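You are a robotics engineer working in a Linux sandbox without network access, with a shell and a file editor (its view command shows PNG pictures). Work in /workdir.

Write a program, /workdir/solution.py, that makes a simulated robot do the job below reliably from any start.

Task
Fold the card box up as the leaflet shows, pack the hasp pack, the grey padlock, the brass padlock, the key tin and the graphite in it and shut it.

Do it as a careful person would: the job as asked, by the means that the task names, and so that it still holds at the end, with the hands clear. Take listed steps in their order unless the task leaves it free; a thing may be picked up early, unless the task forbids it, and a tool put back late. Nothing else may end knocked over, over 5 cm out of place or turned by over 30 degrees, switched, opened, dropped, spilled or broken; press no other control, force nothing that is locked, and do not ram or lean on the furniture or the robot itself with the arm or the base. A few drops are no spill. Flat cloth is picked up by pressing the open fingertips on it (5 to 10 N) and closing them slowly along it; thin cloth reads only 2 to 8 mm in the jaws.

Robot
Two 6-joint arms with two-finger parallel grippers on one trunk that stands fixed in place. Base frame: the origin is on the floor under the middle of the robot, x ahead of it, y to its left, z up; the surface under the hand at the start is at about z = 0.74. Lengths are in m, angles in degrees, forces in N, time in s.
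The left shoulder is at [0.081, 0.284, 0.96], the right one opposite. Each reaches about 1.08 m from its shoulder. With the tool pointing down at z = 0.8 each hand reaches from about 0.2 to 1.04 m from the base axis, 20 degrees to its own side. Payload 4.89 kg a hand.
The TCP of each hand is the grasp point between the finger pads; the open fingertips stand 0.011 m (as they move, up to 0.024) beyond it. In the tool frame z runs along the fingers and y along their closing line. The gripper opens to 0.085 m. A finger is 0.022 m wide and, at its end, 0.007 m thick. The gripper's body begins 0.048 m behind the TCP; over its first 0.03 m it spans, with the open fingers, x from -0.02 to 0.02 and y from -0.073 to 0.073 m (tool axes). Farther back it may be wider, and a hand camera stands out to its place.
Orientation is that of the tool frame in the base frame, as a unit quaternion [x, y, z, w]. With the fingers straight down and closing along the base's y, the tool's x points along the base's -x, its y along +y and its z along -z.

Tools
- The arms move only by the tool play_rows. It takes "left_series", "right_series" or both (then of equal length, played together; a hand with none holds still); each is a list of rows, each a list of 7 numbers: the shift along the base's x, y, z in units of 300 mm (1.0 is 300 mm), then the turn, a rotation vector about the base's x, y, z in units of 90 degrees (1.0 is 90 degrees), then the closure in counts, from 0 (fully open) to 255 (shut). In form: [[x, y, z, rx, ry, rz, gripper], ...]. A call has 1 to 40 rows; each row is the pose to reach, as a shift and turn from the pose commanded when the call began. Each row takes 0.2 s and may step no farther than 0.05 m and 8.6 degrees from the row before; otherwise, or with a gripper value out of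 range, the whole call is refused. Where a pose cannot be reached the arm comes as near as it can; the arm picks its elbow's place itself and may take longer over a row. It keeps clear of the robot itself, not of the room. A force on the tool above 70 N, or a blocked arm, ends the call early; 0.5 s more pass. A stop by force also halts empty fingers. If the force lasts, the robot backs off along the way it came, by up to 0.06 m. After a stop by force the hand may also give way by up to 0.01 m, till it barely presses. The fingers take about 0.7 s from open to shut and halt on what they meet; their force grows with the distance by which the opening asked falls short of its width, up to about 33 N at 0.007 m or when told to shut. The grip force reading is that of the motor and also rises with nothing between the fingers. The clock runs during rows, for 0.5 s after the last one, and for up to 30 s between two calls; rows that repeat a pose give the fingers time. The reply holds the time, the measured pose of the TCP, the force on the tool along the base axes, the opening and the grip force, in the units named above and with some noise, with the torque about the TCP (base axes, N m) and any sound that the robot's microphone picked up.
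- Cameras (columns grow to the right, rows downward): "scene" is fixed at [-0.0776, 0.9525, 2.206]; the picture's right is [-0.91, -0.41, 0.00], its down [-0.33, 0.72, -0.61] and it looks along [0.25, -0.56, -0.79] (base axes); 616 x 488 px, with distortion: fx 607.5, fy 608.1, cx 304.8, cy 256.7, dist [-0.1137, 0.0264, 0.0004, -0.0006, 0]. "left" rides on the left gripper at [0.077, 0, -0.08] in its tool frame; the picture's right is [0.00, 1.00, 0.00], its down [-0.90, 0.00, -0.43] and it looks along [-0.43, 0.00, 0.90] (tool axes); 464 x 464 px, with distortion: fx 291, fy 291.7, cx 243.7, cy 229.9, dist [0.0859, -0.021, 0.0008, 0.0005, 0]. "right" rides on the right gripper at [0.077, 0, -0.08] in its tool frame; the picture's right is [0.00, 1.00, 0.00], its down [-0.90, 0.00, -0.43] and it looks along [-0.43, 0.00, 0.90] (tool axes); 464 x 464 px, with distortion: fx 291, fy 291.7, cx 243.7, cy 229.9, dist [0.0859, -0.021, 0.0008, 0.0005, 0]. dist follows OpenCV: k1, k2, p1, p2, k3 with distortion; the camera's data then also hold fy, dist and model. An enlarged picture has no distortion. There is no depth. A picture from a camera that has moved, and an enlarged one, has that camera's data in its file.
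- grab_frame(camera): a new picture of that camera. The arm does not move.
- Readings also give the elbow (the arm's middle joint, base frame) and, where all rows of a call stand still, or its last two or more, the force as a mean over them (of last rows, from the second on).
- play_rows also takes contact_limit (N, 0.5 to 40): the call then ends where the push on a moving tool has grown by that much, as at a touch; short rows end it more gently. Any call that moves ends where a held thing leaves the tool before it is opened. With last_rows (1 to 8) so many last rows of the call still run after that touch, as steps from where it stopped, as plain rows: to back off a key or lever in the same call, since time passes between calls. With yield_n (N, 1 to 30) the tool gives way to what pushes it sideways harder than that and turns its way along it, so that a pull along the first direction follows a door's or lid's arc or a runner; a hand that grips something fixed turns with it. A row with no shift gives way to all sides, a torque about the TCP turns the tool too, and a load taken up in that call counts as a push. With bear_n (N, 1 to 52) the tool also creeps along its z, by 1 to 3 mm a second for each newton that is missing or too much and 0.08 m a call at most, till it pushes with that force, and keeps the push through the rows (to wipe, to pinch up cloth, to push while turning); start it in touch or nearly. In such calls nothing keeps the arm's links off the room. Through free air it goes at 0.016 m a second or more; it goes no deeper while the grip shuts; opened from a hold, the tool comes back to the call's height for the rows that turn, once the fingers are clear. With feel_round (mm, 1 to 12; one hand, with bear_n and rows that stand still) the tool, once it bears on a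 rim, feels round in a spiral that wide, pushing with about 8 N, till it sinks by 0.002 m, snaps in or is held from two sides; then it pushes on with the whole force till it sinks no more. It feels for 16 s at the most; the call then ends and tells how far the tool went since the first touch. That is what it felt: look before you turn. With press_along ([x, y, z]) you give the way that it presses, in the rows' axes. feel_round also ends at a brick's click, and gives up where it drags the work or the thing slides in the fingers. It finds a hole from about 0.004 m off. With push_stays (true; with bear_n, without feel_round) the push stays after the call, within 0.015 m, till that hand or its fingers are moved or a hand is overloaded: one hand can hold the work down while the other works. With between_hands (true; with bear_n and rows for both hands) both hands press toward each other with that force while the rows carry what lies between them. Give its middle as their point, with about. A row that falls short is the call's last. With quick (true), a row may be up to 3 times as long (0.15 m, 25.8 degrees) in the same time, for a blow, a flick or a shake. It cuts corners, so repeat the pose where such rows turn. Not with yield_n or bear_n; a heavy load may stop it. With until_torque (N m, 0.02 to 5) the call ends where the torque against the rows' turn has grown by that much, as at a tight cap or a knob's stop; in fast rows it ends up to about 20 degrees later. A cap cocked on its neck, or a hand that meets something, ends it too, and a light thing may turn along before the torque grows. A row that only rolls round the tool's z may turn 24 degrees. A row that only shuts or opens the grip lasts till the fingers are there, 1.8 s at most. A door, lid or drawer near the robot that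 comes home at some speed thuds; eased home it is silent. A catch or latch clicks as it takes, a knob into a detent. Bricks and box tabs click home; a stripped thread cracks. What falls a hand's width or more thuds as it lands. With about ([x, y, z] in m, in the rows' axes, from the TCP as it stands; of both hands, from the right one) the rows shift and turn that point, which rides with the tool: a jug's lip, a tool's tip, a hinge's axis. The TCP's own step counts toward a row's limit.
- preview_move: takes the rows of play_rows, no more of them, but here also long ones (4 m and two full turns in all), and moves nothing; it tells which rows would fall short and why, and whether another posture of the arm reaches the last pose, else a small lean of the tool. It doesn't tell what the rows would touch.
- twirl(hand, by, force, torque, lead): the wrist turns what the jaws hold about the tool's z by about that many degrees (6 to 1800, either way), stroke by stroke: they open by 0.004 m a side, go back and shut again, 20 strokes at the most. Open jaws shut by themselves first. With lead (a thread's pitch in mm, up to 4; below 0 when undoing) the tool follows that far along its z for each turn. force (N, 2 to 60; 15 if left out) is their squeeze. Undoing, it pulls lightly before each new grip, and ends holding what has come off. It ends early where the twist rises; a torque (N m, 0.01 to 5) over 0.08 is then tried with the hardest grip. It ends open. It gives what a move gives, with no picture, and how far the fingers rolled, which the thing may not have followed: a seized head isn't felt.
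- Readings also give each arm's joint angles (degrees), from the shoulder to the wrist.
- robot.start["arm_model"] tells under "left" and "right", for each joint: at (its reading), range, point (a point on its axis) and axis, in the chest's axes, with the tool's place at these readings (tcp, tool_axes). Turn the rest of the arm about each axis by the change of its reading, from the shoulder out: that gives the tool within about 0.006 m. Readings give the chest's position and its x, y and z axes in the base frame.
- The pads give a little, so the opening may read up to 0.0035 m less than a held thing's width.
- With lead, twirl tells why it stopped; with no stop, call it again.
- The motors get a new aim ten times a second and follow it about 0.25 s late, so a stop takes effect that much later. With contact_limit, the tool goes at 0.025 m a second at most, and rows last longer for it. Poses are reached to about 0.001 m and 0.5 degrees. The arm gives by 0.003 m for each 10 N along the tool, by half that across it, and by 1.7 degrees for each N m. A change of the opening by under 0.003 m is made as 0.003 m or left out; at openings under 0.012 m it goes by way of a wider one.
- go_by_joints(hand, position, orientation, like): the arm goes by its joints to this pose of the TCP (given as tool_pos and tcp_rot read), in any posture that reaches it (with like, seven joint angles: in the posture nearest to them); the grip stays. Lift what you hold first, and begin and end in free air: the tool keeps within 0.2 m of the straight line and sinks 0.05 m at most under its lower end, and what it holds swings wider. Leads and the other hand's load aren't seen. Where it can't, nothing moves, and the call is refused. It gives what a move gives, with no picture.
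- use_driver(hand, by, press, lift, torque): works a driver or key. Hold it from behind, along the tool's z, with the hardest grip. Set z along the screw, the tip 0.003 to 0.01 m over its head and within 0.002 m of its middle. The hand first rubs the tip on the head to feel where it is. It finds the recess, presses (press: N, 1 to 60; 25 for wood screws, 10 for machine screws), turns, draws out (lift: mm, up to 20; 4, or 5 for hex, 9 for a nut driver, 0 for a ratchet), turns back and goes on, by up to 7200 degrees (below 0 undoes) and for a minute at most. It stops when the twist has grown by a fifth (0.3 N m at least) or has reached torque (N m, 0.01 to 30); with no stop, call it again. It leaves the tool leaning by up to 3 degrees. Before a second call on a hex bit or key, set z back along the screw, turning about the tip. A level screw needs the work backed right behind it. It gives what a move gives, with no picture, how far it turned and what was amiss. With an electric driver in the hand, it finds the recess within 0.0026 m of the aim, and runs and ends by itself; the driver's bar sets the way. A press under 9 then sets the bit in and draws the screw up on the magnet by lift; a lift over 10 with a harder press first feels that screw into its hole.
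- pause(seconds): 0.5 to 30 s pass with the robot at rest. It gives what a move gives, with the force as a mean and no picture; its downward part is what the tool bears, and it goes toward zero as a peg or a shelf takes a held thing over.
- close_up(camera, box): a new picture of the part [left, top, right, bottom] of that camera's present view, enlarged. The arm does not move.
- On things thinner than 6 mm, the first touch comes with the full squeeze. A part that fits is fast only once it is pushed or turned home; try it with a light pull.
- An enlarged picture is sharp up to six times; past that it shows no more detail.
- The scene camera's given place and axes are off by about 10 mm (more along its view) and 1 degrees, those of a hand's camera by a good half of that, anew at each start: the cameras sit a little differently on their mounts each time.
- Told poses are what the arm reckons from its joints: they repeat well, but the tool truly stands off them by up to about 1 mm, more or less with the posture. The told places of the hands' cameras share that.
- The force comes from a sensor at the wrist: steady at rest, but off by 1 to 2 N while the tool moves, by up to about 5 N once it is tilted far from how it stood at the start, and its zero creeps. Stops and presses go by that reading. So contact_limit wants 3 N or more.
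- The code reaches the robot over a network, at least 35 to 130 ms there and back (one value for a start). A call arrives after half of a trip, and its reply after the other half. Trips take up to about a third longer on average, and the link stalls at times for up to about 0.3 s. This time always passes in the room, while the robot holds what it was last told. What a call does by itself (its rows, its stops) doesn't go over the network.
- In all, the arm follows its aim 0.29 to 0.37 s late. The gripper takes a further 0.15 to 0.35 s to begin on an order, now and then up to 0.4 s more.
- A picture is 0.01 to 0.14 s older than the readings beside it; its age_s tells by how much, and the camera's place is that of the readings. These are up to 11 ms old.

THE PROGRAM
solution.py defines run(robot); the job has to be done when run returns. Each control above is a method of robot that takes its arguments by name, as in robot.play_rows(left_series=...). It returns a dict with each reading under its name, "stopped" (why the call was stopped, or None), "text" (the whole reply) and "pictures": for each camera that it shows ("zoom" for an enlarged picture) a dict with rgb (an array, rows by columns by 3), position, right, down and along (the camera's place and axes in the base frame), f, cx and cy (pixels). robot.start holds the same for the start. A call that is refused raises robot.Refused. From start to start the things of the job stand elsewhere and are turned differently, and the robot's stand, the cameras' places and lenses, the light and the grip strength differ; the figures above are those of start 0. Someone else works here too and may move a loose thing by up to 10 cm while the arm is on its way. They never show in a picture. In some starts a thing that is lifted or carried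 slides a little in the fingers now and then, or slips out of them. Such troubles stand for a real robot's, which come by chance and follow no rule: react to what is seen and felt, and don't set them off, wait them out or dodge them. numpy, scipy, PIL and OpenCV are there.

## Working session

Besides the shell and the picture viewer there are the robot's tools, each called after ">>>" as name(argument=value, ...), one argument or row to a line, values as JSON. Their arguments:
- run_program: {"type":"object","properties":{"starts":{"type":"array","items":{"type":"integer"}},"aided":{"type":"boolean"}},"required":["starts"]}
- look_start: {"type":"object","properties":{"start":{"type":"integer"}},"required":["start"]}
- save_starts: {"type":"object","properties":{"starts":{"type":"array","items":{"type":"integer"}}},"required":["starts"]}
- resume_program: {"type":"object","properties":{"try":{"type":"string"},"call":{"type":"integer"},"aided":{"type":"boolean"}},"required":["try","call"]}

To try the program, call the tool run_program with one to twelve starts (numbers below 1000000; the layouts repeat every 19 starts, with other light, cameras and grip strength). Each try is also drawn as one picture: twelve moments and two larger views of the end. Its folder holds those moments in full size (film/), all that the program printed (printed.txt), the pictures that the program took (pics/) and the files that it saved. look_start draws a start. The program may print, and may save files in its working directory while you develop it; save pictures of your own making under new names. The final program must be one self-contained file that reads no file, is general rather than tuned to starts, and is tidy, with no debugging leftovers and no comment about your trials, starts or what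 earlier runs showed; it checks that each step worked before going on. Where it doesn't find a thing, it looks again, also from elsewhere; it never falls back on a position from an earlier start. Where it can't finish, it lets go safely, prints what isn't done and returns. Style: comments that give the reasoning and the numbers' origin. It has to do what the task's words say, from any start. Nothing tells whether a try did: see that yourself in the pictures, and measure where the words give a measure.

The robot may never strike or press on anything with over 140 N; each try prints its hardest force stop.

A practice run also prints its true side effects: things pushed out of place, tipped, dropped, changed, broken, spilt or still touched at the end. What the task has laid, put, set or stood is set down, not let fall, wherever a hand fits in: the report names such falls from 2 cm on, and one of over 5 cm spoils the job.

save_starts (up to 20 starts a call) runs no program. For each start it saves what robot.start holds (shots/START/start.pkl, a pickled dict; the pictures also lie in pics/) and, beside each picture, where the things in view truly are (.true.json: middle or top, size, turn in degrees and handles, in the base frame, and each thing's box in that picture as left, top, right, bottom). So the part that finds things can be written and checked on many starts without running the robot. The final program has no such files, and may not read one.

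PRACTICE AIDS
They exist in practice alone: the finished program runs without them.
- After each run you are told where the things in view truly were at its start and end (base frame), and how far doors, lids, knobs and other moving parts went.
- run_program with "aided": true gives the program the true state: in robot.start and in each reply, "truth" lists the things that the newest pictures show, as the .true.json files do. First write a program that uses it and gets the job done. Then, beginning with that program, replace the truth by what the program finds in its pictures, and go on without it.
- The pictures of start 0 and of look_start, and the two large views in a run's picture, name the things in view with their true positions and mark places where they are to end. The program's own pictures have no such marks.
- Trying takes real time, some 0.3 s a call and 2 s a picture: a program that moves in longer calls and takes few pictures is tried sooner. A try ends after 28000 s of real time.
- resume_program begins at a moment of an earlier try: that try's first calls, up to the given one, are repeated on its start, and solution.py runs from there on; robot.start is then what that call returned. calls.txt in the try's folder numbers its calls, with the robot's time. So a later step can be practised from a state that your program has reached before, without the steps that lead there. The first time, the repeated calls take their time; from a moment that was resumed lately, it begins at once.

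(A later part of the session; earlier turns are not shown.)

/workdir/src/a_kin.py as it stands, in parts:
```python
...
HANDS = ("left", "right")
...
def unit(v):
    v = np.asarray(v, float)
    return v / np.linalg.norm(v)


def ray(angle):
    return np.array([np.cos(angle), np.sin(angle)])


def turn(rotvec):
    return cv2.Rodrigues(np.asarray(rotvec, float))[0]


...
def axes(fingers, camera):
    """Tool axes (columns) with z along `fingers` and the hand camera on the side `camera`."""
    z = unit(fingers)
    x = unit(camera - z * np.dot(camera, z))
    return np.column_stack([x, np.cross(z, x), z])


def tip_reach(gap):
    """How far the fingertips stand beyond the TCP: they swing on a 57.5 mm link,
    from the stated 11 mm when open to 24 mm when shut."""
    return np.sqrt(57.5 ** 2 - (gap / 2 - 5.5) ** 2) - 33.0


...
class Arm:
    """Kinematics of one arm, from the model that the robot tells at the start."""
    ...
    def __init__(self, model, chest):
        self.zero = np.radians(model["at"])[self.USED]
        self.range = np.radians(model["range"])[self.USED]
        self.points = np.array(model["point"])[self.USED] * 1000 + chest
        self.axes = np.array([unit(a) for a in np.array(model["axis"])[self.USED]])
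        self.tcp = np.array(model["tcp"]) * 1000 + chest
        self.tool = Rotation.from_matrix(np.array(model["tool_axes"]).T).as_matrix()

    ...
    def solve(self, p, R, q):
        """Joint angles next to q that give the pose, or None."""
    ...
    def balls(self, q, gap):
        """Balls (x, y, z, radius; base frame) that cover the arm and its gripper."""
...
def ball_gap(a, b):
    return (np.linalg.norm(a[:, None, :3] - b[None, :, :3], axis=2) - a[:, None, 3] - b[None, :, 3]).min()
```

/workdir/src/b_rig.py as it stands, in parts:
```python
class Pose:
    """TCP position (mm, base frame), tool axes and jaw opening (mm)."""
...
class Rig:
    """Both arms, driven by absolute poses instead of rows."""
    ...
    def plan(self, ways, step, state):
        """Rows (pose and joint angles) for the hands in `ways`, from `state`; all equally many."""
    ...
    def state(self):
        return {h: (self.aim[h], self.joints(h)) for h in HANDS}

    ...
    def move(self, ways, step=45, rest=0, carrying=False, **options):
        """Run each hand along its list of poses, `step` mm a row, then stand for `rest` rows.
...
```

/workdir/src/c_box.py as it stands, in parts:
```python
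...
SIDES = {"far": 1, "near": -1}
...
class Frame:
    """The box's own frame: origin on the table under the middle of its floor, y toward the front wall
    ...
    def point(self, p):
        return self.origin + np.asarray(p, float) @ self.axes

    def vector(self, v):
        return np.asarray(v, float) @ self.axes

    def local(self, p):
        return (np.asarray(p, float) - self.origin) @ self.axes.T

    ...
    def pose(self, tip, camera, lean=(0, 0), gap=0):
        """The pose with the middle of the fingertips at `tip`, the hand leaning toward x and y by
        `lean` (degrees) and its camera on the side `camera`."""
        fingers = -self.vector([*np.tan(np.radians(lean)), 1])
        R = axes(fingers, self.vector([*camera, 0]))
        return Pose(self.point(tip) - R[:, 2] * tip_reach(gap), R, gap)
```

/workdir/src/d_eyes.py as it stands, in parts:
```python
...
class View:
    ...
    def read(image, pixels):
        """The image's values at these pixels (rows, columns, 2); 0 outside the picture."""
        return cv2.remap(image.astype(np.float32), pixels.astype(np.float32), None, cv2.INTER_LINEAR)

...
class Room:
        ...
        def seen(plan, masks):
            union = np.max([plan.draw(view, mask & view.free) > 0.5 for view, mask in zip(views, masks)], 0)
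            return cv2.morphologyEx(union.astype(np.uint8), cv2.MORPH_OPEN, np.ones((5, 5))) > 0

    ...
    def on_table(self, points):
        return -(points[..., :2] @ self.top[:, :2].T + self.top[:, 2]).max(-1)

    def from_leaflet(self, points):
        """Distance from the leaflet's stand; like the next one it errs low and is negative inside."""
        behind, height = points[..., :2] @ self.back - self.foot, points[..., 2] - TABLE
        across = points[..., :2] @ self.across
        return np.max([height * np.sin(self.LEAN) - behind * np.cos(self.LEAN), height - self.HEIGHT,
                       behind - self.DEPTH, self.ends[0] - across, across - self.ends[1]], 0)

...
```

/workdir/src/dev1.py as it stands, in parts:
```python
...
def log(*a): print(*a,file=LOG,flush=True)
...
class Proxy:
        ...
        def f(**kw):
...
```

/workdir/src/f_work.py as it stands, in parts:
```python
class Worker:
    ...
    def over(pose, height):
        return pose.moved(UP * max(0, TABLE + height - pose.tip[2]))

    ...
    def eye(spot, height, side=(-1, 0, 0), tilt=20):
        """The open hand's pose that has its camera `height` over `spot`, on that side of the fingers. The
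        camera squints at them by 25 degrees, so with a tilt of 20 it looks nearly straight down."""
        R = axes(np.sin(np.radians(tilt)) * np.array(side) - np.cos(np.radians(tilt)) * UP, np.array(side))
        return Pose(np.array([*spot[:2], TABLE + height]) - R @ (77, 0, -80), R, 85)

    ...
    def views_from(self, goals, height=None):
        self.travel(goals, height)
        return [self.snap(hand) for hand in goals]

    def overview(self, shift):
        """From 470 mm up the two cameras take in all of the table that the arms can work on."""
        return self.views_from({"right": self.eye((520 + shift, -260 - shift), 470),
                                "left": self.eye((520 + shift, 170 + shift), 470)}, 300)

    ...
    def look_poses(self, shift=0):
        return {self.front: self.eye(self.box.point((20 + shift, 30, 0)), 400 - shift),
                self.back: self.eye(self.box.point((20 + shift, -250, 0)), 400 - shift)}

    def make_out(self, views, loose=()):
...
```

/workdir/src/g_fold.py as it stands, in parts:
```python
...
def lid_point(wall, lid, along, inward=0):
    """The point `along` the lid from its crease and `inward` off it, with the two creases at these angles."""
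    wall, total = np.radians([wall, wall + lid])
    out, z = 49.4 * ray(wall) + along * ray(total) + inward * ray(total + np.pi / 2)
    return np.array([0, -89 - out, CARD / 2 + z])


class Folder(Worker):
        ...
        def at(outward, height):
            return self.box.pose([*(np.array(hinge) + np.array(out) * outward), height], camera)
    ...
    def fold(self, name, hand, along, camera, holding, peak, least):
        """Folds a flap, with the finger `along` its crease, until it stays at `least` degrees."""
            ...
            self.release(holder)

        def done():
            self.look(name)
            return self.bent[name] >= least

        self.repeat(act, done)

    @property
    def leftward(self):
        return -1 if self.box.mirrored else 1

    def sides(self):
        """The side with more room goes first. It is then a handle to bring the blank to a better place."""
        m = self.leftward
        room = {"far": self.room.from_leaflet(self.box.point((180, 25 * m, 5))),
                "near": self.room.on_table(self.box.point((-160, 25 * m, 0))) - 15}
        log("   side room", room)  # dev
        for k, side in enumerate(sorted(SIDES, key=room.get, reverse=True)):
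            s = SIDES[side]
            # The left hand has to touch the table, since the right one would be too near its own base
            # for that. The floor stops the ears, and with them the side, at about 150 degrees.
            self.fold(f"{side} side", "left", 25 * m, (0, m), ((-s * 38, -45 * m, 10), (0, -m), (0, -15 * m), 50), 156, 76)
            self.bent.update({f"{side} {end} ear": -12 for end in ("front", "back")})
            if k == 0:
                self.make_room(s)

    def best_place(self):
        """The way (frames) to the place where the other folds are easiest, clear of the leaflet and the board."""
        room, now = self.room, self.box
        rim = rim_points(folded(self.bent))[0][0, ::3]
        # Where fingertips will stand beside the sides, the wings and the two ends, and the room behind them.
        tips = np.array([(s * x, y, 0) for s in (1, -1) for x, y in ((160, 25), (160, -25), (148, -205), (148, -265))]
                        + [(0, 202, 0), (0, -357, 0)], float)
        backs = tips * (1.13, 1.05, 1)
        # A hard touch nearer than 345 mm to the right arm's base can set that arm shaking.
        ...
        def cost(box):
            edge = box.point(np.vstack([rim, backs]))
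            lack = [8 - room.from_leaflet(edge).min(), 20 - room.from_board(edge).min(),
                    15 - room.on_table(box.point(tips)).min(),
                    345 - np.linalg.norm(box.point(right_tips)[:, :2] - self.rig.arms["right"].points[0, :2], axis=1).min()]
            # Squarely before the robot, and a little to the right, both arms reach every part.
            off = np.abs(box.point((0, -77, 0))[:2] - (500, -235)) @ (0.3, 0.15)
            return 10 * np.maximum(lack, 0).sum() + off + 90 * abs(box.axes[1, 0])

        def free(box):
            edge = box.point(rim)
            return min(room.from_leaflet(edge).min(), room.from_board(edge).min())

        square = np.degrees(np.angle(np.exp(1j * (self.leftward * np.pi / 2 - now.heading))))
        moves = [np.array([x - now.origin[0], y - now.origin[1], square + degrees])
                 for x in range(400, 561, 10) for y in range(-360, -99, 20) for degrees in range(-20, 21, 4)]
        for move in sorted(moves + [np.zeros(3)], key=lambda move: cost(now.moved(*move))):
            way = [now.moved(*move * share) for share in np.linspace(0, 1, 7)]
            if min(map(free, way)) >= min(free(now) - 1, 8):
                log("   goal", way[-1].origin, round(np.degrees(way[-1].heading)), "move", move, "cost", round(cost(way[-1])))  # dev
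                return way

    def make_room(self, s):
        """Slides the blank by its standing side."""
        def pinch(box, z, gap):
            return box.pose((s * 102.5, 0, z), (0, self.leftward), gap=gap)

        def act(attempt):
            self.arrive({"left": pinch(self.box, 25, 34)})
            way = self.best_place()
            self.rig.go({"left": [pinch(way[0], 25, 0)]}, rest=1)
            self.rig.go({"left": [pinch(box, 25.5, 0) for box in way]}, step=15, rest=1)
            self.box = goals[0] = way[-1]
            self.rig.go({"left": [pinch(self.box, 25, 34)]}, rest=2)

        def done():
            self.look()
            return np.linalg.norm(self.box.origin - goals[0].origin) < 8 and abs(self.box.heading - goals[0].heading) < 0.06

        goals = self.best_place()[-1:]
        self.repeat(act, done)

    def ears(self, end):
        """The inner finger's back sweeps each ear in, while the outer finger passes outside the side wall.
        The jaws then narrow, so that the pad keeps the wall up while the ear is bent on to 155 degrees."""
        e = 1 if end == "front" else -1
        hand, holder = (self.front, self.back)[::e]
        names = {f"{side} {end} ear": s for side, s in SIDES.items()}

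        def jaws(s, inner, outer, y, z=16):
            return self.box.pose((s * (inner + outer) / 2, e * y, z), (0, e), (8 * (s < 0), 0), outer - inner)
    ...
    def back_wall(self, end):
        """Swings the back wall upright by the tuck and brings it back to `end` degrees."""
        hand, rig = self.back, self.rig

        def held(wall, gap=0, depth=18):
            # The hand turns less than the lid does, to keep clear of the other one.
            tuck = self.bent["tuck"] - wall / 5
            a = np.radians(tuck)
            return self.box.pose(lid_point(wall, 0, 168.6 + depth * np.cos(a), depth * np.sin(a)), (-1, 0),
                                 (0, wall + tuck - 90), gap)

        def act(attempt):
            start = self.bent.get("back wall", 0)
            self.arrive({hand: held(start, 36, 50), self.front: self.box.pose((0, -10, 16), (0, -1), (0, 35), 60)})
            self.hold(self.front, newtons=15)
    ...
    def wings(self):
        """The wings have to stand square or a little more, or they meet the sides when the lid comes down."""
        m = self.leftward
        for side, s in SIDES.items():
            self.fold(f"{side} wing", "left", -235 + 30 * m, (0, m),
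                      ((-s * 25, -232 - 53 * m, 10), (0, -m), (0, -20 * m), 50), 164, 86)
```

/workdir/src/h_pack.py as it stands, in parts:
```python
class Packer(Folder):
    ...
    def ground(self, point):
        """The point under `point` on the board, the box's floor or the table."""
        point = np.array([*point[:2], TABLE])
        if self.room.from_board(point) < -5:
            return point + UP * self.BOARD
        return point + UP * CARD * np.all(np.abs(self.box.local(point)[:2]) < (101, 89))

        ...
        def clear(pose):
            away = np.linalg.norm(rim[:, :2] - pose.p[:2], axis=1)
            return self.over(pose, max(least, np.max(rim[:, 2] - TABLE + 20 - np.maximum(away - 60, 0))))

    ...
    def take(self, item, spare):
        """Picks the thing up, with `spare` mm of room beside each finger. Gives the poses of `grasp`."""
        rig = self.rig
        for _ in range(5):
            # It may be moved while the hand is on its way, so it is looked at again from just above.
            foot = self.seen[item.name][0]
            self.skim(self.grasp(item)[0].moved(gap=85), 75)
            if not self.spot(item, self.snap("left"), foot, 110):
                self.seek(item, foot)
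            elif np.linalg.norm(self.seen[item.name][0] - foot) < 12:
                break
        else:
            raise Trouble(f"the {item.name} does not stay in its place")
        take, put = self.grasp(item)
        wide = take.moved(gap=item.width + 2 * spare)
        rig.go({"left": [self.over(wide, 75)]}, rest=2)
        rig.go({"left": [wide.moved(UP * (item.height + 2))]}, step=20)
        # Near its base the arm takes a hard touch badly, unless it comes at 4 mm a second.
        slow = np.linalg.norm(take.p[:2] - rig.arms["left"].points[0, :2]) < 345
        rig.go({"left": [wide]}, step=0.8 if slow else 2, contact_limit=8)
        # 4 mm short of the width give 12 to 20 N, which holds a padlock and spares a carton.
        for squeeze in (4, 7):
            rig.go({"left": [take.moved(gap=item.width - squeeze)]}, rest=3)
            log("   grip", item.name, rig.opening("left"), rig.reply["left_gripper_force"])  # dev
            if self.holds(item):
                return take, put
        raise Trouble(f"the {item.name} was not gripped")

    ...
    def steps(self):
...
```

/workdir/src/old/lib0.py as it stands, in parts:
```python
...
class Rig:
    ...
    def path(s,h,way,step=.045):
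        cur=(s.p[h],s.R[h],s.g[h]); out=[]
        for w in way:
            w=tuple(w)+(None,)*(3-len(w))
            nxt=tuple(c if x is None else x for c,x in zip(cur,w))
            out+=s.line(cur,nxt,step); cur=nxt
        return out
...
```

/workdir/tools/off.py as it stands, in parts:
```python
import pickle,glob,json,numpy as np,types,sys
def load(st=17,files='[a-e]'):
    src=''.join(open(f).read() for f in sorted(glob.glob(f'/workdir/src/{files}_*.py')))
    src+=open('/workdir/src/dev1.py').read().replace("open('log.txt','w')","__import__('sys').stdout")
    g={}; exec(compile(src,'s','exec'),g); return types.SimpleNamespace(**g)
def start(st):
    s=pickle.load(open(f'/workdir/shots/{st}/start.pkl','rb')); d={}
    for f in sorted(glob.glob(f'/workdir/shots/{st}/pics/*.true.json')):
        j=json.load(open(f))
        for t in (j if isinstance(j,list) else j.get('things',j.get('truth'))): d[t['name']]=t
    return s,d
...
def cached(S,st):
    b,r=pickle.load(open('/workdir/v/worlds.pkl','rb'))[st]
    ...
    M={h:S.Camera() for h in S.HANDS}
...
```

```bash
cd /workdir && sed -i "s/def load(st=17,files='\[a-e\]')/def load(st=17,files='[a-i]')/" tools/off.py && cat > tools/mock.py <<'E'
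import sys,time,traceback; sys.path.insert(0,'/workdir/tools')
from off import *
from scipy.spatial.transform import Rotation as Ro
S=load(); G=S.Rig.move.__globals__
LINES=[]
G['log']=lambda *a: LINES.append(' '.join(map(str,a))); G['SHOW']=False
G['print']=lambda *a: LINES.append('PRINT '+' '.join(map(str,a)))
class Fake:
    def __init__(s,st):
        s.start=start(st)[0]; s.r={k:v for k,v in s.start.items() if k!='pictures'}; s.r['stopped']=None; s.n=0; s.truth={}
        chest=np.array(s.start['chest position'])*1000
        s.arms={h:S.Arm(s.start['arm_model'][h],chest) for h in S.HANDS}; s.minR={h:999 for h in S.HANDS}; s.pics=0
    def play_rows(s,**k):
        s.n+=1; s.r=dict(s.r)
        for h in S.HANDS:
            rows=k.get(h+'_series')
            if not rows: continue
            assert 1<=len(rows)<=40
            p0=np.array(s.r[h+'_tool_pos'])*1000; R0=Ro.from_quat(s.r[h+'_tcp_rot']).as_matrix(); q=np.radians(s.r[h+'_joint angles'])[S.Arm.USED]
            last=np.zeros(6)
            for r in rows:
                r=np.array(r); assert np.linalg.norm(r[:3]-last[:3])*300<=50,'long row'
                assert (Ro.from_rotvec(r[3:6]*np.pi/2)*Ro.from_rotvec(last[3:]*np.pi/2).inv()).magnitude()<=np.radians(8.6),'turn'
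                last=r[:6]; p=p0+r[:3]*300; R=S.turn(r[3:6]*np.pi/2)@R0; q=s.arms[h].solve(p,R,q)
                if p[2]+R[2,2]*S.tip_reach(85*(1-r[6]/255))<756: s.minR[h]=min(s.minR[h],np.linalg.norm(p[:2]-s.arms[h].points[0,:2]))
            j=np.zeros(7); j[S.Arm.USED]=np.degrees(q)
            s.r.update({h+'_tool_pos':p/1000,h+'_tcp_rot':Ro.from_matrix(R).as_quat(),h+'_joint angles':j,h+'_finger_gap':.085*(1-r[6]/255),h+'_contact_force':[0,0,45 if 'bear_n' in k else 0],h+'_gripper_force':20})
            n=len(rows)
        s.r['clock']+=.2*n+.6; s.r['heard']='click, click'
        return s.r
    def pause(s,seconds): s.r['clock']+=seconds; return s.r
class Mock(S.Packer):
    def snap(s,h): s.robot.pics+=1
    def survey(s):
        B,R,M=cached(S,s.st); s.overview(0); s.box=B; s.front,s.back=S.HANDS[::-1] if B.mirrored else S.HANDS
        s.rig.obstacles.append(lambda b:(R.from_leaflet(b[:,:3])-b[:,3]).min()); s.room=R
        for away,side,tilt in ((230,1,0),(110,-1,20)):
            try: s.views_from({h:s.eye(B.point((0,-77+e*away,0)),410,B.vector((0,e*side,0)),tilt) for h,e in ((s.front,1),(s.back,-1))},290)
            except S.Trouble as e: LINES.append('PRINT survey %s %s'%(away,e))
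        s.views_from(s.look_poses(),285)
    def look(s,*l):
        s.views_from(s.look_poses())
        for n in l:
            if 'side' in n: s.bent[n]=86
            if 'wing' in n: s.bent[n]=93
    def make_out(s,v,l=()): return True
    def in_place(s,h): s.robot.pics+=len(h); return True
    def pry(s,hand,at,length,*a):
        out=S.unit(at(1,0).p-at(0,0).p); f=s.rig.force; c=[0]
        def force(h): c[0]+=1; return out*15*(c[0]>2)
        s.rig.force=force; super().pry(hand,at,length,*a); s.rig.force=f; return 0
    def spot(s,item,view,near,reach):
        if np.linalg.norm(s.box.local(s.ground(near))[:2])<110:
            v=s.box.vector([*item.along,0]); s.seen[item.name]=s.box.point([*item.place,3]),np.arctan2(v[1],v[0]); return True
        t=s.d[item.name]; a=np.radians(t['yaw']+(90 if item.shackle else 0))
        s.seen[item.name]=np.array([*(np.array(t['centre'][:2])*1000-S.ray(a)*item.shackle/2),751]),a; return True
    def holds(s,item): return True
def one(st):
    j=Mock(Fake(st)); j.st=st; j.d=survey(st)[1]; t0=time.time(); out=[]
    for name,step in j.steps():
        LINES.clear()
        try: step()
        except Exception as e: out.append(f'  {name}: FAIL '+(str(e) if isinstance(e,S.Trouble) else traceback.format_exc()[-600:])); bad=1
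        else: bad=0
        rooms=[int(l.split()[-1]) for l in LINES if '!! room' in l]
        if rooms: out.append(f'  {name}: room {min(rooms)}')
        out+=['  '+name+': '+l for l in dict.fromkeys(LINES) if l.startswith('PRINT')]
        if 'v' in sys.argv: out+=[l for l in dict.fromkeys(LINES) if 'goal' in l or 'side room' in l][:2]
        if bad: break
    print(st,'clock %.0f calls %d pics %d cpu %.0f'%(j.robot.r['clock'],j.robot.n,j.robot.pics,time.time()-t0),'minR',{h:round(v) for h,v in j.robot.minR.items()},*['\n'+o for o in out],flush=True)
if __name__=='__main__':
    from multiprocessing import Pool
    Pool(2).map(one,[int(a) for a in sys.argv[1:] if a.isdigit()] or range(19),1)
E
export OMP_NUM_THREADS=1 OPENBLAS_NUM_THREADS=1; time python3 tools/mock.py v 17 14
```

```text
14 clock 366 calls 156 pics 51 cpu 3 minR {'left': 528, 'right': 240} 
   side room {'far': np.float64(17.269616415643515), 'near': np.float64(17.766849945848463)} 
   goal [ 430. -320.  740.] -90 move [   5.5 -109.1    7.4] cost 22 
  fold the back wall up: FAIL it did not work in 4 attempts 
  fold the back wall up: PRINT Starting the step again: the left arm cannot reach [ 430. -213.  988.]
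17 clock 547 calls 224 pics 76 cpu 5 minR {'left': 468, 'right': 320} 
   side room {'far': np.float64(108.80149156268637), 'near': np.float64(-19.321400660882773)} 
   goal [ 500. -180.  740.] 90 move [ 65.5 -11.7  14.3] cost 3 
  fold the wings in: PRINT Starting the step again: no free way was found for the arms
real	0m5.533s
user	0m8.507s
sys	0m0.101s
```

```bash
cd /workdir && python3 - <<'E'
p='tools/mock.py'; s=open(p).read()
s=s.replace("G['print']=lambda *a: LINES.append('PRINT '+' '.join(map(str,a)))","G['print']=lambda *a: LINES.append('PRINT '+' '.join(map(str,a[1:]))+' @'+'>'.join(f.name for f in traceback.extract_tb(sys.exc_info()[2])[1:]))")
s=s.replace('<756','<750')
open(p,'w').write(s)
E
export OMP_NUM_THREADS=1 OPENBLAS_NUM_THREADS=1; time python3 tools/mock.py v | sed 's/np.float64(\([-0-9]*\)\.[0-9]*)/\1/g'
python3 - <<'E'
import pickle
m=pickle.load(open('/workdir/shots/17/start.pkl','rb'))['arm_model']
for h in m: print(h,m[h]['range'],m[h]['at'])
E
```

```text
1 clock 545 calls 224 pics 76 cpu 5 minR {'left': 589, 'right': 384} 
   side room {'far': 43, 'near': -4} 
   goal [ 490. -200.  740.] 90 move [33.2 26.6  3.5] cost 9 
  fold the wings in: PRINT no free way was found for the arms @act>arrive>travel
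0 clock 516 calls 210 pics 74 cpu 5 minR {'left': 542, 'right': 348} 
   side room {'far': -7, 'near': 81} 
   goal [ 410. -220.  740.] 94 move [-28.4 -25.1  15. ] cost 41 
  fold the wings in: PRINT no free way was found for the arms @act>arrive>travel
2 clock 552 calls 224 pics 76 cpu 5 minR {'left': 582, 'right': 452} 
   side room {'far': 91, 'near': -8} 
   goal [ 500. -180.  740.] 90 move [ 53.2 -69.5 -29.3] cost 3 
  fold the wings in: PRINT no free way was found for the arms @act>arrive>travel
3 clock 547 calls 222 pics 76 cpu 5 minR {'left': 569, 'right': 414} 
   side room {'far': 97, 'near': -18} 
   goal [ 500. -160.  740.] 90 move [ 57.1  10.2 -23.5] cost 0 
  fold the wings in: PRINT no free way was found for the arms @act>arrive>travel
5 clock 12 calls 4 pics 6 cpu 1 minR {'left': 999, 'right': 999} 
  find the blank: FAIL no free way was found for the arms
6 clock 13 calls 4 pics 6 cpu 1 minR {'left': 999, 'right': 999} 
  find the blank: FAIL no free way was found for the arms
4 clock 548 calls 224 pics 76 cpu 5 minR {'left': 596, 'right': 384} 
   side room {'far': 54, 'near': -6} 
   goal [ 500. -200.  740.] 90 move [39.6 65.2 -9.8] cost 6 
  fold the wings in: PRINT no free way was found for the arms @act>arrive>travel
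7 clock 548 calls 224 pics 76 cpu 5 minR {'left': 569, 'right': 392} 
   side room {'far': 62, 'near': -6} 
   goal [ 500. -160.  740.] 90 move [45.8 41.3  4.7] cost 0 
  fold the wings in: PRINT no free way was found for the arms @act>arrive>travel
8 clock 540 calls 222 pics 76 cpu 5 minR {'left': 610, 'right': 445} 
   side room {'far': 131, 'near': -22} 
   goal [ 520. -200.  740.] 90 move [ 27.1 -36.3   1.1] cost 12 
  fold the wings in: PRINT no free way was found for the arms @act>arrive>travel
9 clock 553 calls 225 pics 76 cpu 5 minR {'left': 578, 'right': 427} 
   side room {'far': 6, 'near': 55} 
   goal [ 490. -200.  740.] 90 move [-13.4 -47.4  17.5] cost 9 
  fold the wings in: PRINT no free way was found for the arms @act>arrive>travel
10 clock 509 calls 211 pics 74 cpu 5 minR {'left': 582, 'right': 392} 
   side room {'far': 52, 'near': 71} 
   goal [ 460. -220.  740.] 90 move [ 28.4 -18.4   5.8] cost 21 
  fold the wings in: PRINT no free way was found for the arms @act>arrive>travel
11 clock 554 calls 224 pics 76 cpu 5 minR {'left': 574, 'right': 407} 
   side room {'far': 62, 'near': 108} 
   goal [ 470. -200.  740.] 90 move [30.1 30.9 29.7] cost 15 
  fold the wings in: room 2 
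  fold the wings in: PRINT no free way was found for the arms @act>arrive>travel
12 clock 548 calls 224 pics 76 cpu 5 minR {'left': 574, 'right': 343} 
   side room {'far': 76, 'near': 63} 
   goal [ 470. -200.  740.] 90 move [61.8 10.2 21.5] cost 15 
  fold the wings in: room 2 
  fold the wings in: PRINT no free way was found for the arms @act>arrive>travel
13 clock 546 calls 224 pics 76 cpu 5 minR {'left': 569, 'right': 448} 
   side room {'far': 67, 'near': 5} 
   goal [ 500. -160.  740.] 90 move [ 34.2 -21.3 -25.2] cost 0 
  fold the wings in: PRINT no free way was found for the arms @act>arrive>travel
14 clock 366 calls 156 pics 51 cpu 3 minR {'left': 528, 'right': 336} 
   side room {'far': 17, 'near': 17} 
   goal [ 430. -320.  740.] -90 move [   5.5 -109.1    7.4] cost 22 
  fold the back wall up: FAIL it did not work in 4 attempts 
  fold the back wall up: PRINT the left arm cannot reach [ 430. -213.  988.] @act>go>move>clearance>plan>line
15 clock 545 calls 224 pics 76 cpu 5 minR {'left': 597, 'right': 437} 
   side room {'far': 78, 'near': -36} 
   goal [ 520. -180.  740.] 90 move [ 40.   -5.9 -12.8] cost 9 
  fold the wings in: PRINT no free way was found for the arms @act>arrive>travel
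16 clock 521 calls 218 pics 76 cpu 5 minR {'left': 546, 'right': 319} 
   side room {'far': 69, 'near': -22} 
   goal [ 450. -180.  740.] 90 move [61.4 51.7  4.9] cost 18 
  fold the wings in: room -41 
  fold the wings in: PRINT no free way was found for the arms @act>arrive>travel 
  fold the wings in: PRINT there is no room for the arms @act>hold>go>move
18 clock 13 calls 4 pics 6 cpu 1 minR {'left': 999, 'right': 999} 
  find the blank: FAIL no free way was found for the arms
17 clock 547 calls 224 pics 76 cpu 5 minR {'left': 582, 'right': 388} 
   side room {'far': 108, 'near': -19} 
   goal [ 500. -180.  740.] 90 move [ 65.5 -11.7  14.3] cost 3 
  fold the wings in: PRINT no free way was found for the arms @act>arrive>travel
left [[-170.0, 170.0], [-95.0, 112.0], [0.0, 0.0], [2.0, 164.0], [-66.0, 273.0], [-170.0, 170.0], [-175.0, 175.0]] [3.75, 1.38, 0.0, 100.6, 102.01, 89.97, 3.87]
right [[-170.0, 170.0], [-95.0, 112.0], [0.0, 0.0], [2.0, 164.0], [-66.0, 273.0], [-170.0, 170.0], [-175.0, 175.0]] [11.34, 25.42, 0.0, 82.6, 108.0, 89.97, 11.3]
real	0m42.690s
user	1m21.187s
sys	0m0.144s
```

```bash
cd /workdir && cat > /tmp/d.py <<'E'
import sys; sys.path.insert(0,'/workdir/tools')
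from mock import *
np.set_printoptions(precision=0,suppress=True,linewidth=200)
def setup(st,box=None):
    j=Mock(Fake(st)); j.st=st; j.d=survey(st)[1]
    B,R,M=cached(S,st); j.box=B if box is None else S.Frame(*box); j.front,j.back=S.HANDS[::-1] if j.box.mirrored else S.HANDS; j.room=R
    j.rig.obstacles.append(lambda b:(R.from_leaflet(b[:,:3])-b[:,3]).min()); j.overview(0)
    return j
def static(j,goals):
    qs={}
    for h,p in goals.items():
        try: qs[h]=j.rig.plan({h:[p]},45,j.rig.state())[h][-1][1]
        except S.Trouble as e: return str(e)
    b={h:j.rig.arms[h].balls(qs[h],goals[h].gap) for h in qs}
    D=np.linalg.norm(b['left'][:,None,:3]-b['right'][None,:,:3],axis=2)-b['left'][:,None,3]-b['right'][None,:,3]
    i,k=np.unravel_index(D.argmin(),D.shape)
    return round(D.min()),(int(i),int(k)),[round(j.rig.obstacles[0](b[h])) for h in b],[np.degrees(qs[h]) for h in qs]
if __name__=='__main__':
  for st in (5,6,18):
    j=setup(st); B=j.box
    for away,side,tilt in ((230,1,0),(110,-1,20)):
        print(st,static(j,{h:j.eye(B.point((0,-77+e*away,0)),410,B.vector((0,e*side,0)),tilt) for h,e in ((j.front,1),(j.back,-1))}))
    print(st,static(j,j.look_poses()))
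  j=setup(17,(500,-180,np.pi/2)); B=j.box
  for s in (1,-1):
    for lean in (20,28):
      for x in (147,110):
        print(s,lean,x,static(j,{'left':B.pose((s*x,-205,10),(0,1)),'right':B.pose((-s*25,-285,10),(0,-1),(0,-lean),50)}))
E
python3 /tmp/d.py
```

```text
5 (172, (44, 44), [280, 468], [array([ 40.,  53.,  24.,  76.,  90., -80.]), array([-28., -17., 115.,  98.,  90., -88.])])
5 (179, (43, 43), [264, 459], [array([34., 45., 43., 89., 70., 94.]), array([-42., -20., 121.,  97.,  70.,  77.])])
5 the left arm cannot reach [ 637. -261. 1038.]
6 (172, (44, 44), [276, 431], [array([ 44.,  39.,  47.,  87.,  90., -85.]), array([-36., -39., 126.,  87.,  90., -87.])])
6 (167, (8, 8), [260, 422], [array([38., 36., 58., 93., 70., 89.]), array([-60., -46., 131.,  78.,  71.,  68.])])
6 the left arm cannot reach [ 545. -254. 1038.]
18 (172, (44, 44), [306, 364], [array([ 40.,  37.,  51.,  88.,  90., -75.]), array([-24., -21., 117.,  97.,  90., -90.])])
18 (179, (43, 43), [292, 355], [array([ 33.,  32.,  65., 100.,  70.,  99.]), array([-39., -24., 123.,  94.,  71.,  75.])])
18 the left arm cannot reach [ 596. -210. 1038.]
1 20 147 the left arm cannot reach [ 647. -385.  774.]
1 20 110 the left arm cannot reach [ 610. -385.  774.]
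1 28 147 the left arm cannot reach [ 647. -385.  774.]
1 28 110 the left arm cannot reach [ 610. -385.  774.]
-1 20 147 (39, (28, 2), [325, 161], [array([ 61.,  63.,  47., 110.,  90., -29.]), array([ -32.,   23.,  126.,  138.,   73., -124.])])
-1 20 110 (25, (32, 28), [292, 161], [array([ 59.,  65.,  42., 108.,  90., -31.]), array([ -32.,   23.,  126.,  138.,   73., -124.])])
-1 28 147 (36, (28, 2), [325, 159], [array([ 61.,  63.,  47., 110.,  90., -29.]), array([ -36.,   25.,  124.,  131.,   68., -129.])])
-1 28 110 (55, (32, 28), [292, 159], [array([ 59.,  65.,  42., 108.,  90., -31.]), array([ -36.,   25.,  124.,  131.,   68., -129.])])
```

```bash
cd /workdir && python3 - <<'E'
p='/workdir/src/f_work.py'; s=open(p).read()
s=s.replace('''        return {self.front: self.eye(self.box.point((20 + shift, 30, 0)), 400 - shift),
                self.back: self.eye(self.box.point((20 + shift, -250, 0)), 400 - shift)}
''','''        """One camera over the box's floor and one over its lid. At that height an arm reaches 730 mm."""
        poses = {}
        for hand, y in ((self.front, 30), (self.back, -250)):
            base = self.rig.arms[hand].base
            out = self.box.point((20 + shift, y, 0))[:2] - base
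            poses[hand] = self.eye(base + out * min(1, 730 / np.linalg.norm(out)), 400 - shift)
        return poses
''')
open(p,'w').write(s)
p='/workdir/src/a_kin.py'; s=open(p).read()
s=s.replace('''        self.axes = np.array([unit(a)''','''        self.base = self.points[0, :2]
        self.axes = np.array([unit(a)''')
open(p,'w').write(s)
p='/workdir/src/h_pack.py'; s=open(p).read()
s=s.replace('rig.arms["left"].points[0, :2]','rig.arms["left"].base')
open(p,'w').write(s)
p='/workdir/src/g_fold.py'; s=open(p).read()
s=s.replace('self.rig.arms["right"].points[0, :2]','self.rig.arms["right"].base')
a=s.index('    @property\n    def leftward'); b=s.index('    def best_place')
s=s[:a]+'''    def hand_for(self, side):
        """The hand that works a flap on this side, and which way along the box's y its arm is. The left arm
        cannot reach all of the far side, and the near side lies too close to the right arm's base."""
        hand = "right" if side == "far" else "left"
        return hand, 1 if hand == self.front else -1

    def sides(self):
        """The side with more room goes first. It is then a handle to bring the blank to a better place."""
        room = {"far": self.room.from_leaflet(self.box.point((180, 25 * self.hand_for("far")[1], 5))),
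                "near": self.room.on_table(self.box.point((-160, 25 * self.hand_for("near")[1], 0))) - 15}
        log("   side room", room)  # dev
        for k, side in enumerate(sorted(SIDES, key=room.get, reverse=True)):
            s, (hand, d) = SIDES[side], self.hand_for(side)
            # The floor stops the ears, and with them the side, at about 150 degrees.
            self.fold(f"{side} side", hand, 25 * d, (0, d), ((-38 * s, -45 * d, 10), (0, -d), (0, -15 * d), 50), 156, 76)
            self.bent.update({f"{side} {end} ear": -12 for end in ("front", "back")})
            if k == 0:
                self.make_room(side)

'''+s[b:]
s=s.replace('''    def make_room(self, s):
        """Slides the blank by its standing side."""
        def pinch(box, z, gap):
            return box.pose((s * 102.5, 0, z), (0, self.leftward), gap=gap)
''','''    def make_room(self, side):
        """Slides the blank by its standing side."""
        hand, d = self.hand_for(side)

        def pinch(box, z, gap):
            return box.pose((SIDES[side] * 102.5, 0, z), (0, d), gap=gap)
''')
a=s.index('    def make_room'); b=s.index('    def ears')
s=s[:a]+s[a:b].replace('"left"','hand')+s[b:]
s=s.replace('(self.leftward * np.pi / 2 - now.heading)','(np.pi / (-2 if now.mirrored else 2) - now.heading)')
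s=s.replace('''        m = self.leftward
        for side, s in SIDES.items():
            self.fold(f"{side} wing", "left", -235 + 30 * m, (0, m),
                      ((-s * 25, -232 - 53 * m, 10), (0, -m), (0, -20 * m), 50), 164, 86)''','''        for side, s in SIDES.items():
            hand, d = self.hand_for(side)
            self.fold(f"{side} wing", hand, -235 + 30 * d, (0, d),
                      ((-25 * s, -232 - 53 * d, 10), (0, -d), (0, -20 * d), 50), 164, 86)''')
s=s.replace('''            return self.box.pose(lid_point(wall, 0, 168.6 + depth * np.cos(a), depth * np.sin(a)), (-1, 0),
                                 (0, wall + tuck - 90), gap)
''','''            tip = lid_point(wall, 0, 168.6 + depth * np.cos(a), depth * np.sin(a)) - (aslant * 1.4, 0, 0)
            across = self.box.vector((0, *ray(np.radians(90 - wall - tuck))))
            pose = self.box.pose(tip, (-1, 0), (0, wall + tuck - 90), gap)
            R = turn(across * np.radians(aslant)) @ pose.R
            return Pose(pose.tip - R[:, 2] * tip_reach(gap), R, gap)
''')
s=s.replace('''        hand, rig = self.back, self.rig

        def held(''','''        hand, rig = self.back, self.rig
        # The left arm, across the box, reaches only with its hand slanting toward the robot.
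        aslant = 30 * self.box.mirrored

        def held(''')
open(p,'w').write(s)
E
export OMP_NUM_THREADS=1 OPENBLAS_NUM_THREADS=1; time python3 tools/mock.py | sed 's/np.float64(\([-0-9]*\)\.[0-9]*)/\1/g'
```

```text
1 clock 61 calls 23 pics 20 cpu 1 minR {'left': 696, 'right': 566} 
  fold the sides up: FAIL it did not work in 4 attempts 
  fold the sides up: PRINT no free way was found for the arms @act>arrive>travel
2 clock 64 calls 23 pics 20 cpu 1 minR {'left': 603, 'right': 639} 
  fold the sides up: FAIL it did not work in 4 attempts 
  fold the sides up: PRINT no free way was found for the arms @act>arrive>travel
3 clock 63 calls 23 pics 20 cpu 1 minR {'left': 648, 'right': 601} 
  fold the sides up: FAIL it did not work in 4 attempts 
  fold the sides up: PRINT no free way was found for the arms @act>arrive>travel
4 clock 62 calls 23 pics 20 cpu 1 minR {'left': 733, 'right': 572} 
  fold the sides up: FAIL it did not work in 4 attempts 
  fold the sides up: PRINT no free way was found for the arms @act>arrive>travel
0 clock 555 calls 223 pics 76 cpu 6 minR {'left': 542, 'right': 380} 
  fold the wings in: PRINT no free way was found for the arms @act>arrive>travel
6 clock 107 calls 43 pics 24 cpu 2 minR {'left': 743, 'right': 507} 
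  fold the sides up: FAIL it did not work in 4 attempts 
  fold the sides up: room -25 
  fold the sides up: PRINT there is no room for the arms @act>go>move
5 clock 107 calls 43 pics 24 cpu 2 minR {'left': 803, 'right': 618} 
  fold the sides up: FAIL it did not work in 4 attempts 
  fold the sides up: room -41 
  fold the sides up: PRINT there is no room for the arms @act>go>move
7 clock 62 calls 23 pics 20 cpu 1 minR {'left': 673, 'right': 570} 
  fold the sides up: FAIL it did not work in 4 attempts 
  fold the sides up: PRINT no free way was found for the arms @act>arrive>travel
8 clock 61 calls 23 pics 20 cpu 1 minR {'left': 664, 'right': 624} 
  fold the sides up: FAIL it did not work in 4 attempts 
  fold the sides up: PRINT no free way was found for the arms @act>arrive>travel
9 clock 592 calls 238 pics 78 cpu 5 minR {'left': 578, 'right': 448}
10 clock 548 calls 224 pics 76 cpu 5 minR {'left': 582, 'right': 422} 
  fold the wings in: PRINT no free way was found for the arms @act>arrive>travel
12 clock 63 calls 23 pics 20 cpu 1 minR {'left': 659, 'right': 495} 
  fold the sides up: FAIL it did not work in 4 attempts 
  fold the sides up: PRINT no free way was found for the arms @act>arrive>travel
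13 clock 64 calls 23 pics 20 cpu 1 minR {'left': 634, 'right': 637} 
  fold the sides up: FAIL it did not work in 4 attempts 
  fold the sides up: PRINT no free way was found for the arms @act>arrive>travel
11 clock 593 calls 237 pics 78 cpu 5 minR {'left': 574, 'right': 407} 
  fold the wings in: room 2
15 clock 62 calls 23 pics 20 cpu 1 minR {'left': 667, 'right': 624} 
  fold the sides up: FAIL it did not work in 4 attempts 
  fold the sides up: PRINT no free way was found for the arms @act>arrive>travel
14 clock 366 calls 156 pics 51 cpu 3 minR {'left': 528, 'right': 375} 
  fold the back wall up: FAIL it did not work in 4 attempts 
  fold the back wall up: PRINT the left arm cannot reach [ 376. -293.  981.] @act>go>move>clearance>plan>line
16 clock 61 calls 23 pics 20 cpu 1 minR {'left': 667, 'right': 497} 
  fold the sides up: FAIL it did not work in 4 attempts 
  fold the sides up: PRINT no free way was found for the arms @act>arrive>travel
17 clock 62 calls 23 pics 20 cpu 1 minR {'left': 635, 'right': 546} 
  fold the sides up: FAIL it did not work in 4 attempts 
  fold the sides up: PRINT no free way was found for the arms @act>arrive>travel
18 clock 64 calls 23 pics 20 cpu 1 minR {'left': 737, 'right': 594} 
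  fold the sides up: FAIL it did not work in 4 attempts 
  fold the sides up: PRINT no free way was found for the arms @act>arrive>travel
real	0m23.366s
user	0m44.779s
sys	0m0.135s
```

```bash
cd /workdir && cat > /tmp/e.py <<'E'
import sys; sys.path.insert(0,'/tmp')
from d import *
import itertools
def test(j,s,hand,hinge,L,wy,hx,hy,lean,cam=None):
    B=j.box; d=1 if hand==j.front else -1; other=S.HANDS[hand=='left']; out=[]
    for x,z in ((hinge+L+16,8),(hinge,45),(hinge-25,18)):
        r=static(j,{hand:B.pose((s*x,wy,z),cam or (0,d)),other:B.pose((hx,hy,0),(0,-d),lean,50)})
        if isinstance(r,str): return 'unreach'
        out.append((r[0],r[1]))
    return min(out)
if __name__=='__main__':
  for box in ((500,-180,90),(450,-200,90),(450,-200,60),(450,-150,118),(560,-280,60),(430,-320,-90)):
    j=setup(17,(*box[:2],np.radians(box[2]))); print(box)
    for s in (1,-1):
        for hand in S.HANDS:
            d=1 if hand==j.front else -1
            print('  side',s,hand,[test(j,s,hand,101,50,wy*d,-38*s,-hy*d,(0,-l*d)) for wy,hy,l in ((25,45,15),(45,55,15),(55,60,25))],
                  ' wing',[test(j,s,hand,97,41,-235+wy*d,-25*s,-232-hy*d,(0,-l*d)) for wy,hy,l in ((30,53,20),(38,60,30))])
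E
python3 /tmp/e.py
```

```text
(500, -180, 90)
  side 1 left [(50, (51, 44)), (73, (44, 51)), (93, (44, 44))]  wing ['unreach', 'unreach']
  side 1 right [(50, (44, 61)), (73, (61, 44)), (93, (44, 44))]  wing [(57, (44, 44)), (78, (44, 44))]
  side -1 left [(50, (61, 44)), (73, (44, 61)), (93, (44, 44))]  wing [(21, (34, 28)), (32, (28, 1))]
  side -1 right [(50, (44, 51)), (73, (51, 44)), (93, (44, 44))]  wing [(57, (44, 44)), (78, (44, 44))]
(450, -200, 90)
  side 1 left [(50, (51, 44)), (73, (44, 51)), (93, (44, 44))]  wing ['unreach', 'unreach']
  side 1 right [(50, (44, 61)), (73, (61, 44)), (93, (44, 44))]  wing [(51, (34, 28)), (78, (44, 44))]
  side -1 left [(47, (35, 28)), (73, (44, 61)), (93, (44, 44))]  wing [(-14, (28, 1)), (-15, (27, 1))]
  side -1 right [(50, (44, 51)), (73, (51, 44)), (93, (44, 44))]  wing ['unreach', 'unreach']
(450, -200, 60)
  side 1 left [(50, (51, 44)), (73, (44, 44)), (93, (44, 44))]  wing ['unreach', 'unreach']
  side 1 right [(50, (44, 61)), (73, (61, 44)), (93, (44, 44))]  wing [(57, (44, 44)), (78, (44, 44))]
  side -1 left [(50, (61, 44)), (73, (44, 44)), (93, (44, 44))]  wing ['unreach', 'unreach']
  side -1 right [(50, (44, 51)), (73, (51, 44)), (93, (44, 44))]  wing ['unreach', 'unreach']
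(450, -150, 118)
  side 1 left [(50, (51, 44)), (73, (44, 51)), (93, (44, 44))]  wing [(54, (44, 44)), (75, (44, 44))]
  side 1 right [(34, (32, 28)), (59, (34, 28)), (93, (44, 44))]  wing [(28, (34, 28)), (78, (44, 44))]
  side -1 left [(9, (35, 28)), (37, (35, 28)), (81, (33, 3))]  wing [(0, (34, 28)), (58, (34, 28))]
  side -1 right [(50, (44, 51)), (73, (51, 44)), (93, (44, 44))]  wing [(57, (44, 44)), (78, (44, 44))]
(560, -280, 60)
  side 1 left ['unreach', 'unreach', 'unreach']  wing ['unreach', 'unreach']
  side 1 right [(50, (44, 61)), (73, (61, 44)), (93, (44, 44))]  wing [(57, (44, 44)), (78, (44, 44))]
  side -1 left [(50, (61, 44)), (73, (44, 44)), (93, (44, 44))]  wing [(12, (27, 1)), (18, (30, 1))]
  side -1 right [(50, (44, 51)), (73, (51, 44)), (93, (44, 44))]  wing ['unreach', 'unreach']
(430, -320, -90)
  side 1 left [(50, (51, 44)), (73, (44, 51)), (93, (44, 44))]  wing [(57, (44, 44)), (78, (44, 44))]
  side 1 right [(41, (34, 28)), (65, (34, 28)), (93, (44, 44))]  wing [(54, (44, 44)), (75, (44, 44))]
  side -1 left [(10, (35, 28)), (22, (33, 2)), (17, (33, 2))]  wing [(57, (44, 44)), (78, (44, 44))]
  side -1 right ['unreach', 'unreach', 'unreach']  wing [(54, (44, 44)), (75, (44, 44))]
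```

```bash
cd /workdir && cat > /tmp/f.py <<'E'
import sys; sys.path.insert(0,'/tmp')
from e import *
j=setup(17)
for name,s,hand,args in (('near wing',-1,'left',(97,41,-205,25,-285,(0,-20))),('near wing b',-1,'left',(97,41,-198,25,-290,(0,-28))),('far wing',1,'right',(97,41,-265,-25,-179,(0,20))),('near side',-1,'left',(101,50,25,38,-45,(0,-15))),('near side b',-1,'left',(101,50,45,38,-55,(0,-20)))):
  print(name)
  for x in (400,430,460,490,520):
    row=[]
    for y in (-60,-100,-140,-180,-220,-260):
        j.box=S.Frame(x,y,np.pi/2); r=test(j,s,hand,*args); row.append('   -' if isinstance(r,str) else '%4d'%r[0])
    print(x,*row)
print('mirrored near side')
for x in (400,430,460,490,520):
    row=[]
    for y in (-200,-240,-280,-320,-360):
        j.box=S.Frame(x,y,-np.pi/2); j.front,j.back='right','left'; r=test(j,-1,'left',101,50,-45,38,55,(0,20)); row.append('   -' if isinstance(r,str) else '%4d'%r[0])
    print(x,*row)
for st in range(19):
    B,R,M=cached(S,st); print(st,'foot x at y=-200,-400',[round((R.foot-R.back[1]*y)/R.back[0]) for y in (-200,-400)],np.round(R.ends),'edge',[round(400-R.on_table(np.array([400,y]))) for y in (-200,-400)],'board',R.board)
E
python3 /tmp/f.py
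```

```text
near wing
400   13   -6  -28  -46  -62    -
430   38   20   -1  -21  -39    -
460   43   33   23    3  -12    -
490   46   36   28   20   13    -
520   48   39   31   24    -    -
near wing b
400    9  -11  -29  -48  -65  -79
430   33   14   -4  -23  -39    -
460   58   41   21    2  -16    -
490   70   63   44   25   10    -
520   70   70   63   45   30    -
far wing
400   57   57   57   51   40   31
430   57   57   57   54   44   35
460   57   57   57   57   47   38
490   57   57   57   57   50   42
520   57   57   57   57   53   45
near side
400   50   50   50   50   39   25
430   50   50   50   50   40   28
460   50   50   50   50   41   29
490   50   50   50   50   42   31
520   50   50   50   50   43   33
near side b
400   78   78   78   78   61   31
430   78   78   78   78   78   52
460   78   78   78   78   78   72
490   78   78   78   78   78   74
520   78   78   78   78   78   76
mirrored near side
400   77   46   17   -7  -26
430   78   65   39   18    1
460   78   78   63   43   27
490   78   78   69   60   48
520   78   78   71   62   54
0 foot x at y=-200,-400 [608, 591] [-362.   59.] edge [190, 192] board [394. 272.]
1 foot x at y=-200,-400 [685, 678] [-455.  -33.] edge [288, 290] board [572. 139.]
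2 foot x at y=-200,-400 [707, 721] [-464.  -41.] edge [288, 291] board [603. 215.]
3 foot x at y=-200,-400 [698, 684] [-315.  106.] edge [290, 291] board [643. 270.]
4 foot x at y=-200,-400 [693, 692] [-536. -115.] edge [289, 292] board [614. 133.]
5 foot x at y=-200,-400 [788, 838] [-724. -201.] edge [390, 391] board [570. 171.]
6 foot x at y=-200,-400 [701, 688] [-313.  114.] edge [288, 290] board [472. 131.]
7 foot x at y=-200,-400 [707, 747] [-568. -118.] edge [288, 290] board [612. 267.]
8 foot x at y=-200,-400 [809, 743] [-90. 339.] edge [341, 341] board [559. 160.]
9 foot x at y=-200,-400 [688, 692] [-429.   -5.] edge [288, 290] board [507. 180.]
10 foot x at y=-200,-400 [670, 622] [-251.  172.] edge [188, 191] board [428. 168.]
11 foot x at y=-200,-400 [665, 691] [-438.  -17.] edge [190, 192] board [338. 189.]
12 foot x at y=-200,-400 [670, 664] [-348.   73.] edge [190, 193] board [517. 182.]
13 foot x at y=-200,-400 [724, 762] [-427.   -4.] edge [290, 291] board [425. 220.]
14 foot x at y=-200,-400 [623, 633] [-452.  -30.] edge [237, 239] board [592. 272.]
15 foot x at y=-200,-400 [736, 736] [-533.  -80.] edge [340, 340] board [631. 134.]
16 foot x at y=-200,-400 [648, 634] [-397.   25.] edge [239, 241] board [591. 159.]
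17 foot x at y=-200,-400 [736, 737] [-404.   17.] edge [290, 290] board [556. 206.]
18 foot x at y=-200,-400 [776, 733] [-312.  151.] edge [338, 339] board [630. 149.]
```

```bash
cd /workdir && cat > /tmp/g.py <<'E'
import sys; sys.path.insert(0,'/tmp')
from e import *
for box in ((430,-320,-90),(430,-300,-80),(470,-340,-90),(500,-180,90),(410,-220,94)):
  j=setup(14,(*box[:2],np.radians(box[2]))); B=j.box; print(box)
  for aslant in (0,20,30,45) if B.mirrored else (0,):
   for off in (0,-60):
    row=[]
    for div in (5,3,2.2):
      for cam in ((-1,0),(1,0)):
        def held(wall,gap=0,depth=18):
            tuck=67-wall/div; a=np.radians(tuck)
            tip=S.lid_point(wall,0,168.6+depth*np.cos(a),depth*np.sin(a))+(off,0,0)
            fingers=-B.vector((-np.tan(np.radians(aslant)),*S.ray(np.radians(180-wall-tuck))))
            R=S.axes(fingers,B.vector((*cam,0))); return S.Pose(B.point(tip)-R[:,2]*S.tip_reach(gap),R,gap)
        st=j.rig.state(); ok=None; least=999
        try:
            hp=B.pose((0,-10,3),(0,-1),(0,35),60); hq=j.rig.plan({j.front:[j.over(hp,100),hp]},45,st)[j.front][-1][1]; hb=j.rig.arms[j.front].balls(hq,60)
            for w in range(0,101,5):
                r=j.rig.plan({j.back:[held(w)]},45,st)[j.back][-1]; st[j.back]=r; ok=w; least=min(least,S.ball_gap(hb,j.rig.arms[j.back].balls(r[1],0)))
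        except S.Trouble: pass
        row.append('%4s/%3d'%(ok,least))
    print('  ',aslant,off,*row)
E
python3 /tmp/g.py
```

```text
(430, -320, -90)
   0 0   75/ 77   75/ 77   80/ 78   80/ 78   90/ 67   90/ 67
   0 -60   80/ 17   80/ 17   85/ 21   85/ 21   90/ 27   90/ 27
   20 0   85/-10   85/-10   90/ -8   90/ -8  100/-16  100/-16
   20 -60   85/-50   85/-50   95/-64   95/-64  100/-57  100/-57
   30 0   90/-40   90/-40   95/-39   95/-39  100/-35  100/-35
   30 -60   90/-87   90/-88  100/-88  100/-88  100/-80  100/-80
   45 0  100/-68  100/-68  100/-68  100/-68  100/-62  100/-62
   45 -60  100/-85  100/-85  100/-97  100/-97  100/-89  100/-89
(430, -300, -80)
   0 0   75/ 83   75/ 83   85/ 65   85/ 69   90/ 66   90/ 66
   0 -60   80/ 27   80/ 27   85/ 25   85/ 25   95/ 11   95/ 11
   20 0   80/  6   80/  6   90/  0   90/  0   95/  2   95/  2
   20 -60   85/-49   85/-49   90/-49   90/-49  100/-54  100/-54
   30 0   85/-25   85/-25   95/-31   95/-31  100/-30  100/-30
   30 -60   85/-67   85/-67   95/-72   95/-72  100/-65  100/-65
   45 0   95/-64   95/-64  100/-66  100/-65  100/-61  100/-61
   45 -60   95/-87   95/-87  100/-88  100/-88  100/-82  100/-82
(470, -340, -90)
   0 0   70/ 92   70/ 92   75/102   75/102   80/106   80/106
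   0 -60   75/ 43   75/ 43   80/ 45   80/ 45   85/ 51   85/ 51
   20 0   80/ 14   80/ 14   85/ 17   85/ 17   95/  8   95/  8
   20 -60   80/-26   80/-26   90/-41   90/-41   95/-36   95/-36
   30 0   85/-14   85/-14   90/-11   90/-11  100/-19  100/-19
   30 -60   85/-62   85/-62   95/-66   95/-66  100/-64  100/-64
   45 0   95/-47   95/-47  100/-48  100/-48  100/-39  100/-39
   45 -60   95/-87   95/-87  100/-81  100/-81  100/-78  100/-78
(500, -180, 90)
   0 0  100/  9   45/150  100/ 32   50/151  100/ 53   55/154
   0 -60  100/ 26   45/159  100/ 50   50/160  100/ 68   55/163
(410, -220, 94)
   0 0  100/  9   55/125  100/ 32   60/130  100/ 53   70/127
   0 -60  100/ 26   55/136  100/ 50   65/131  100/ 68   70/137
```

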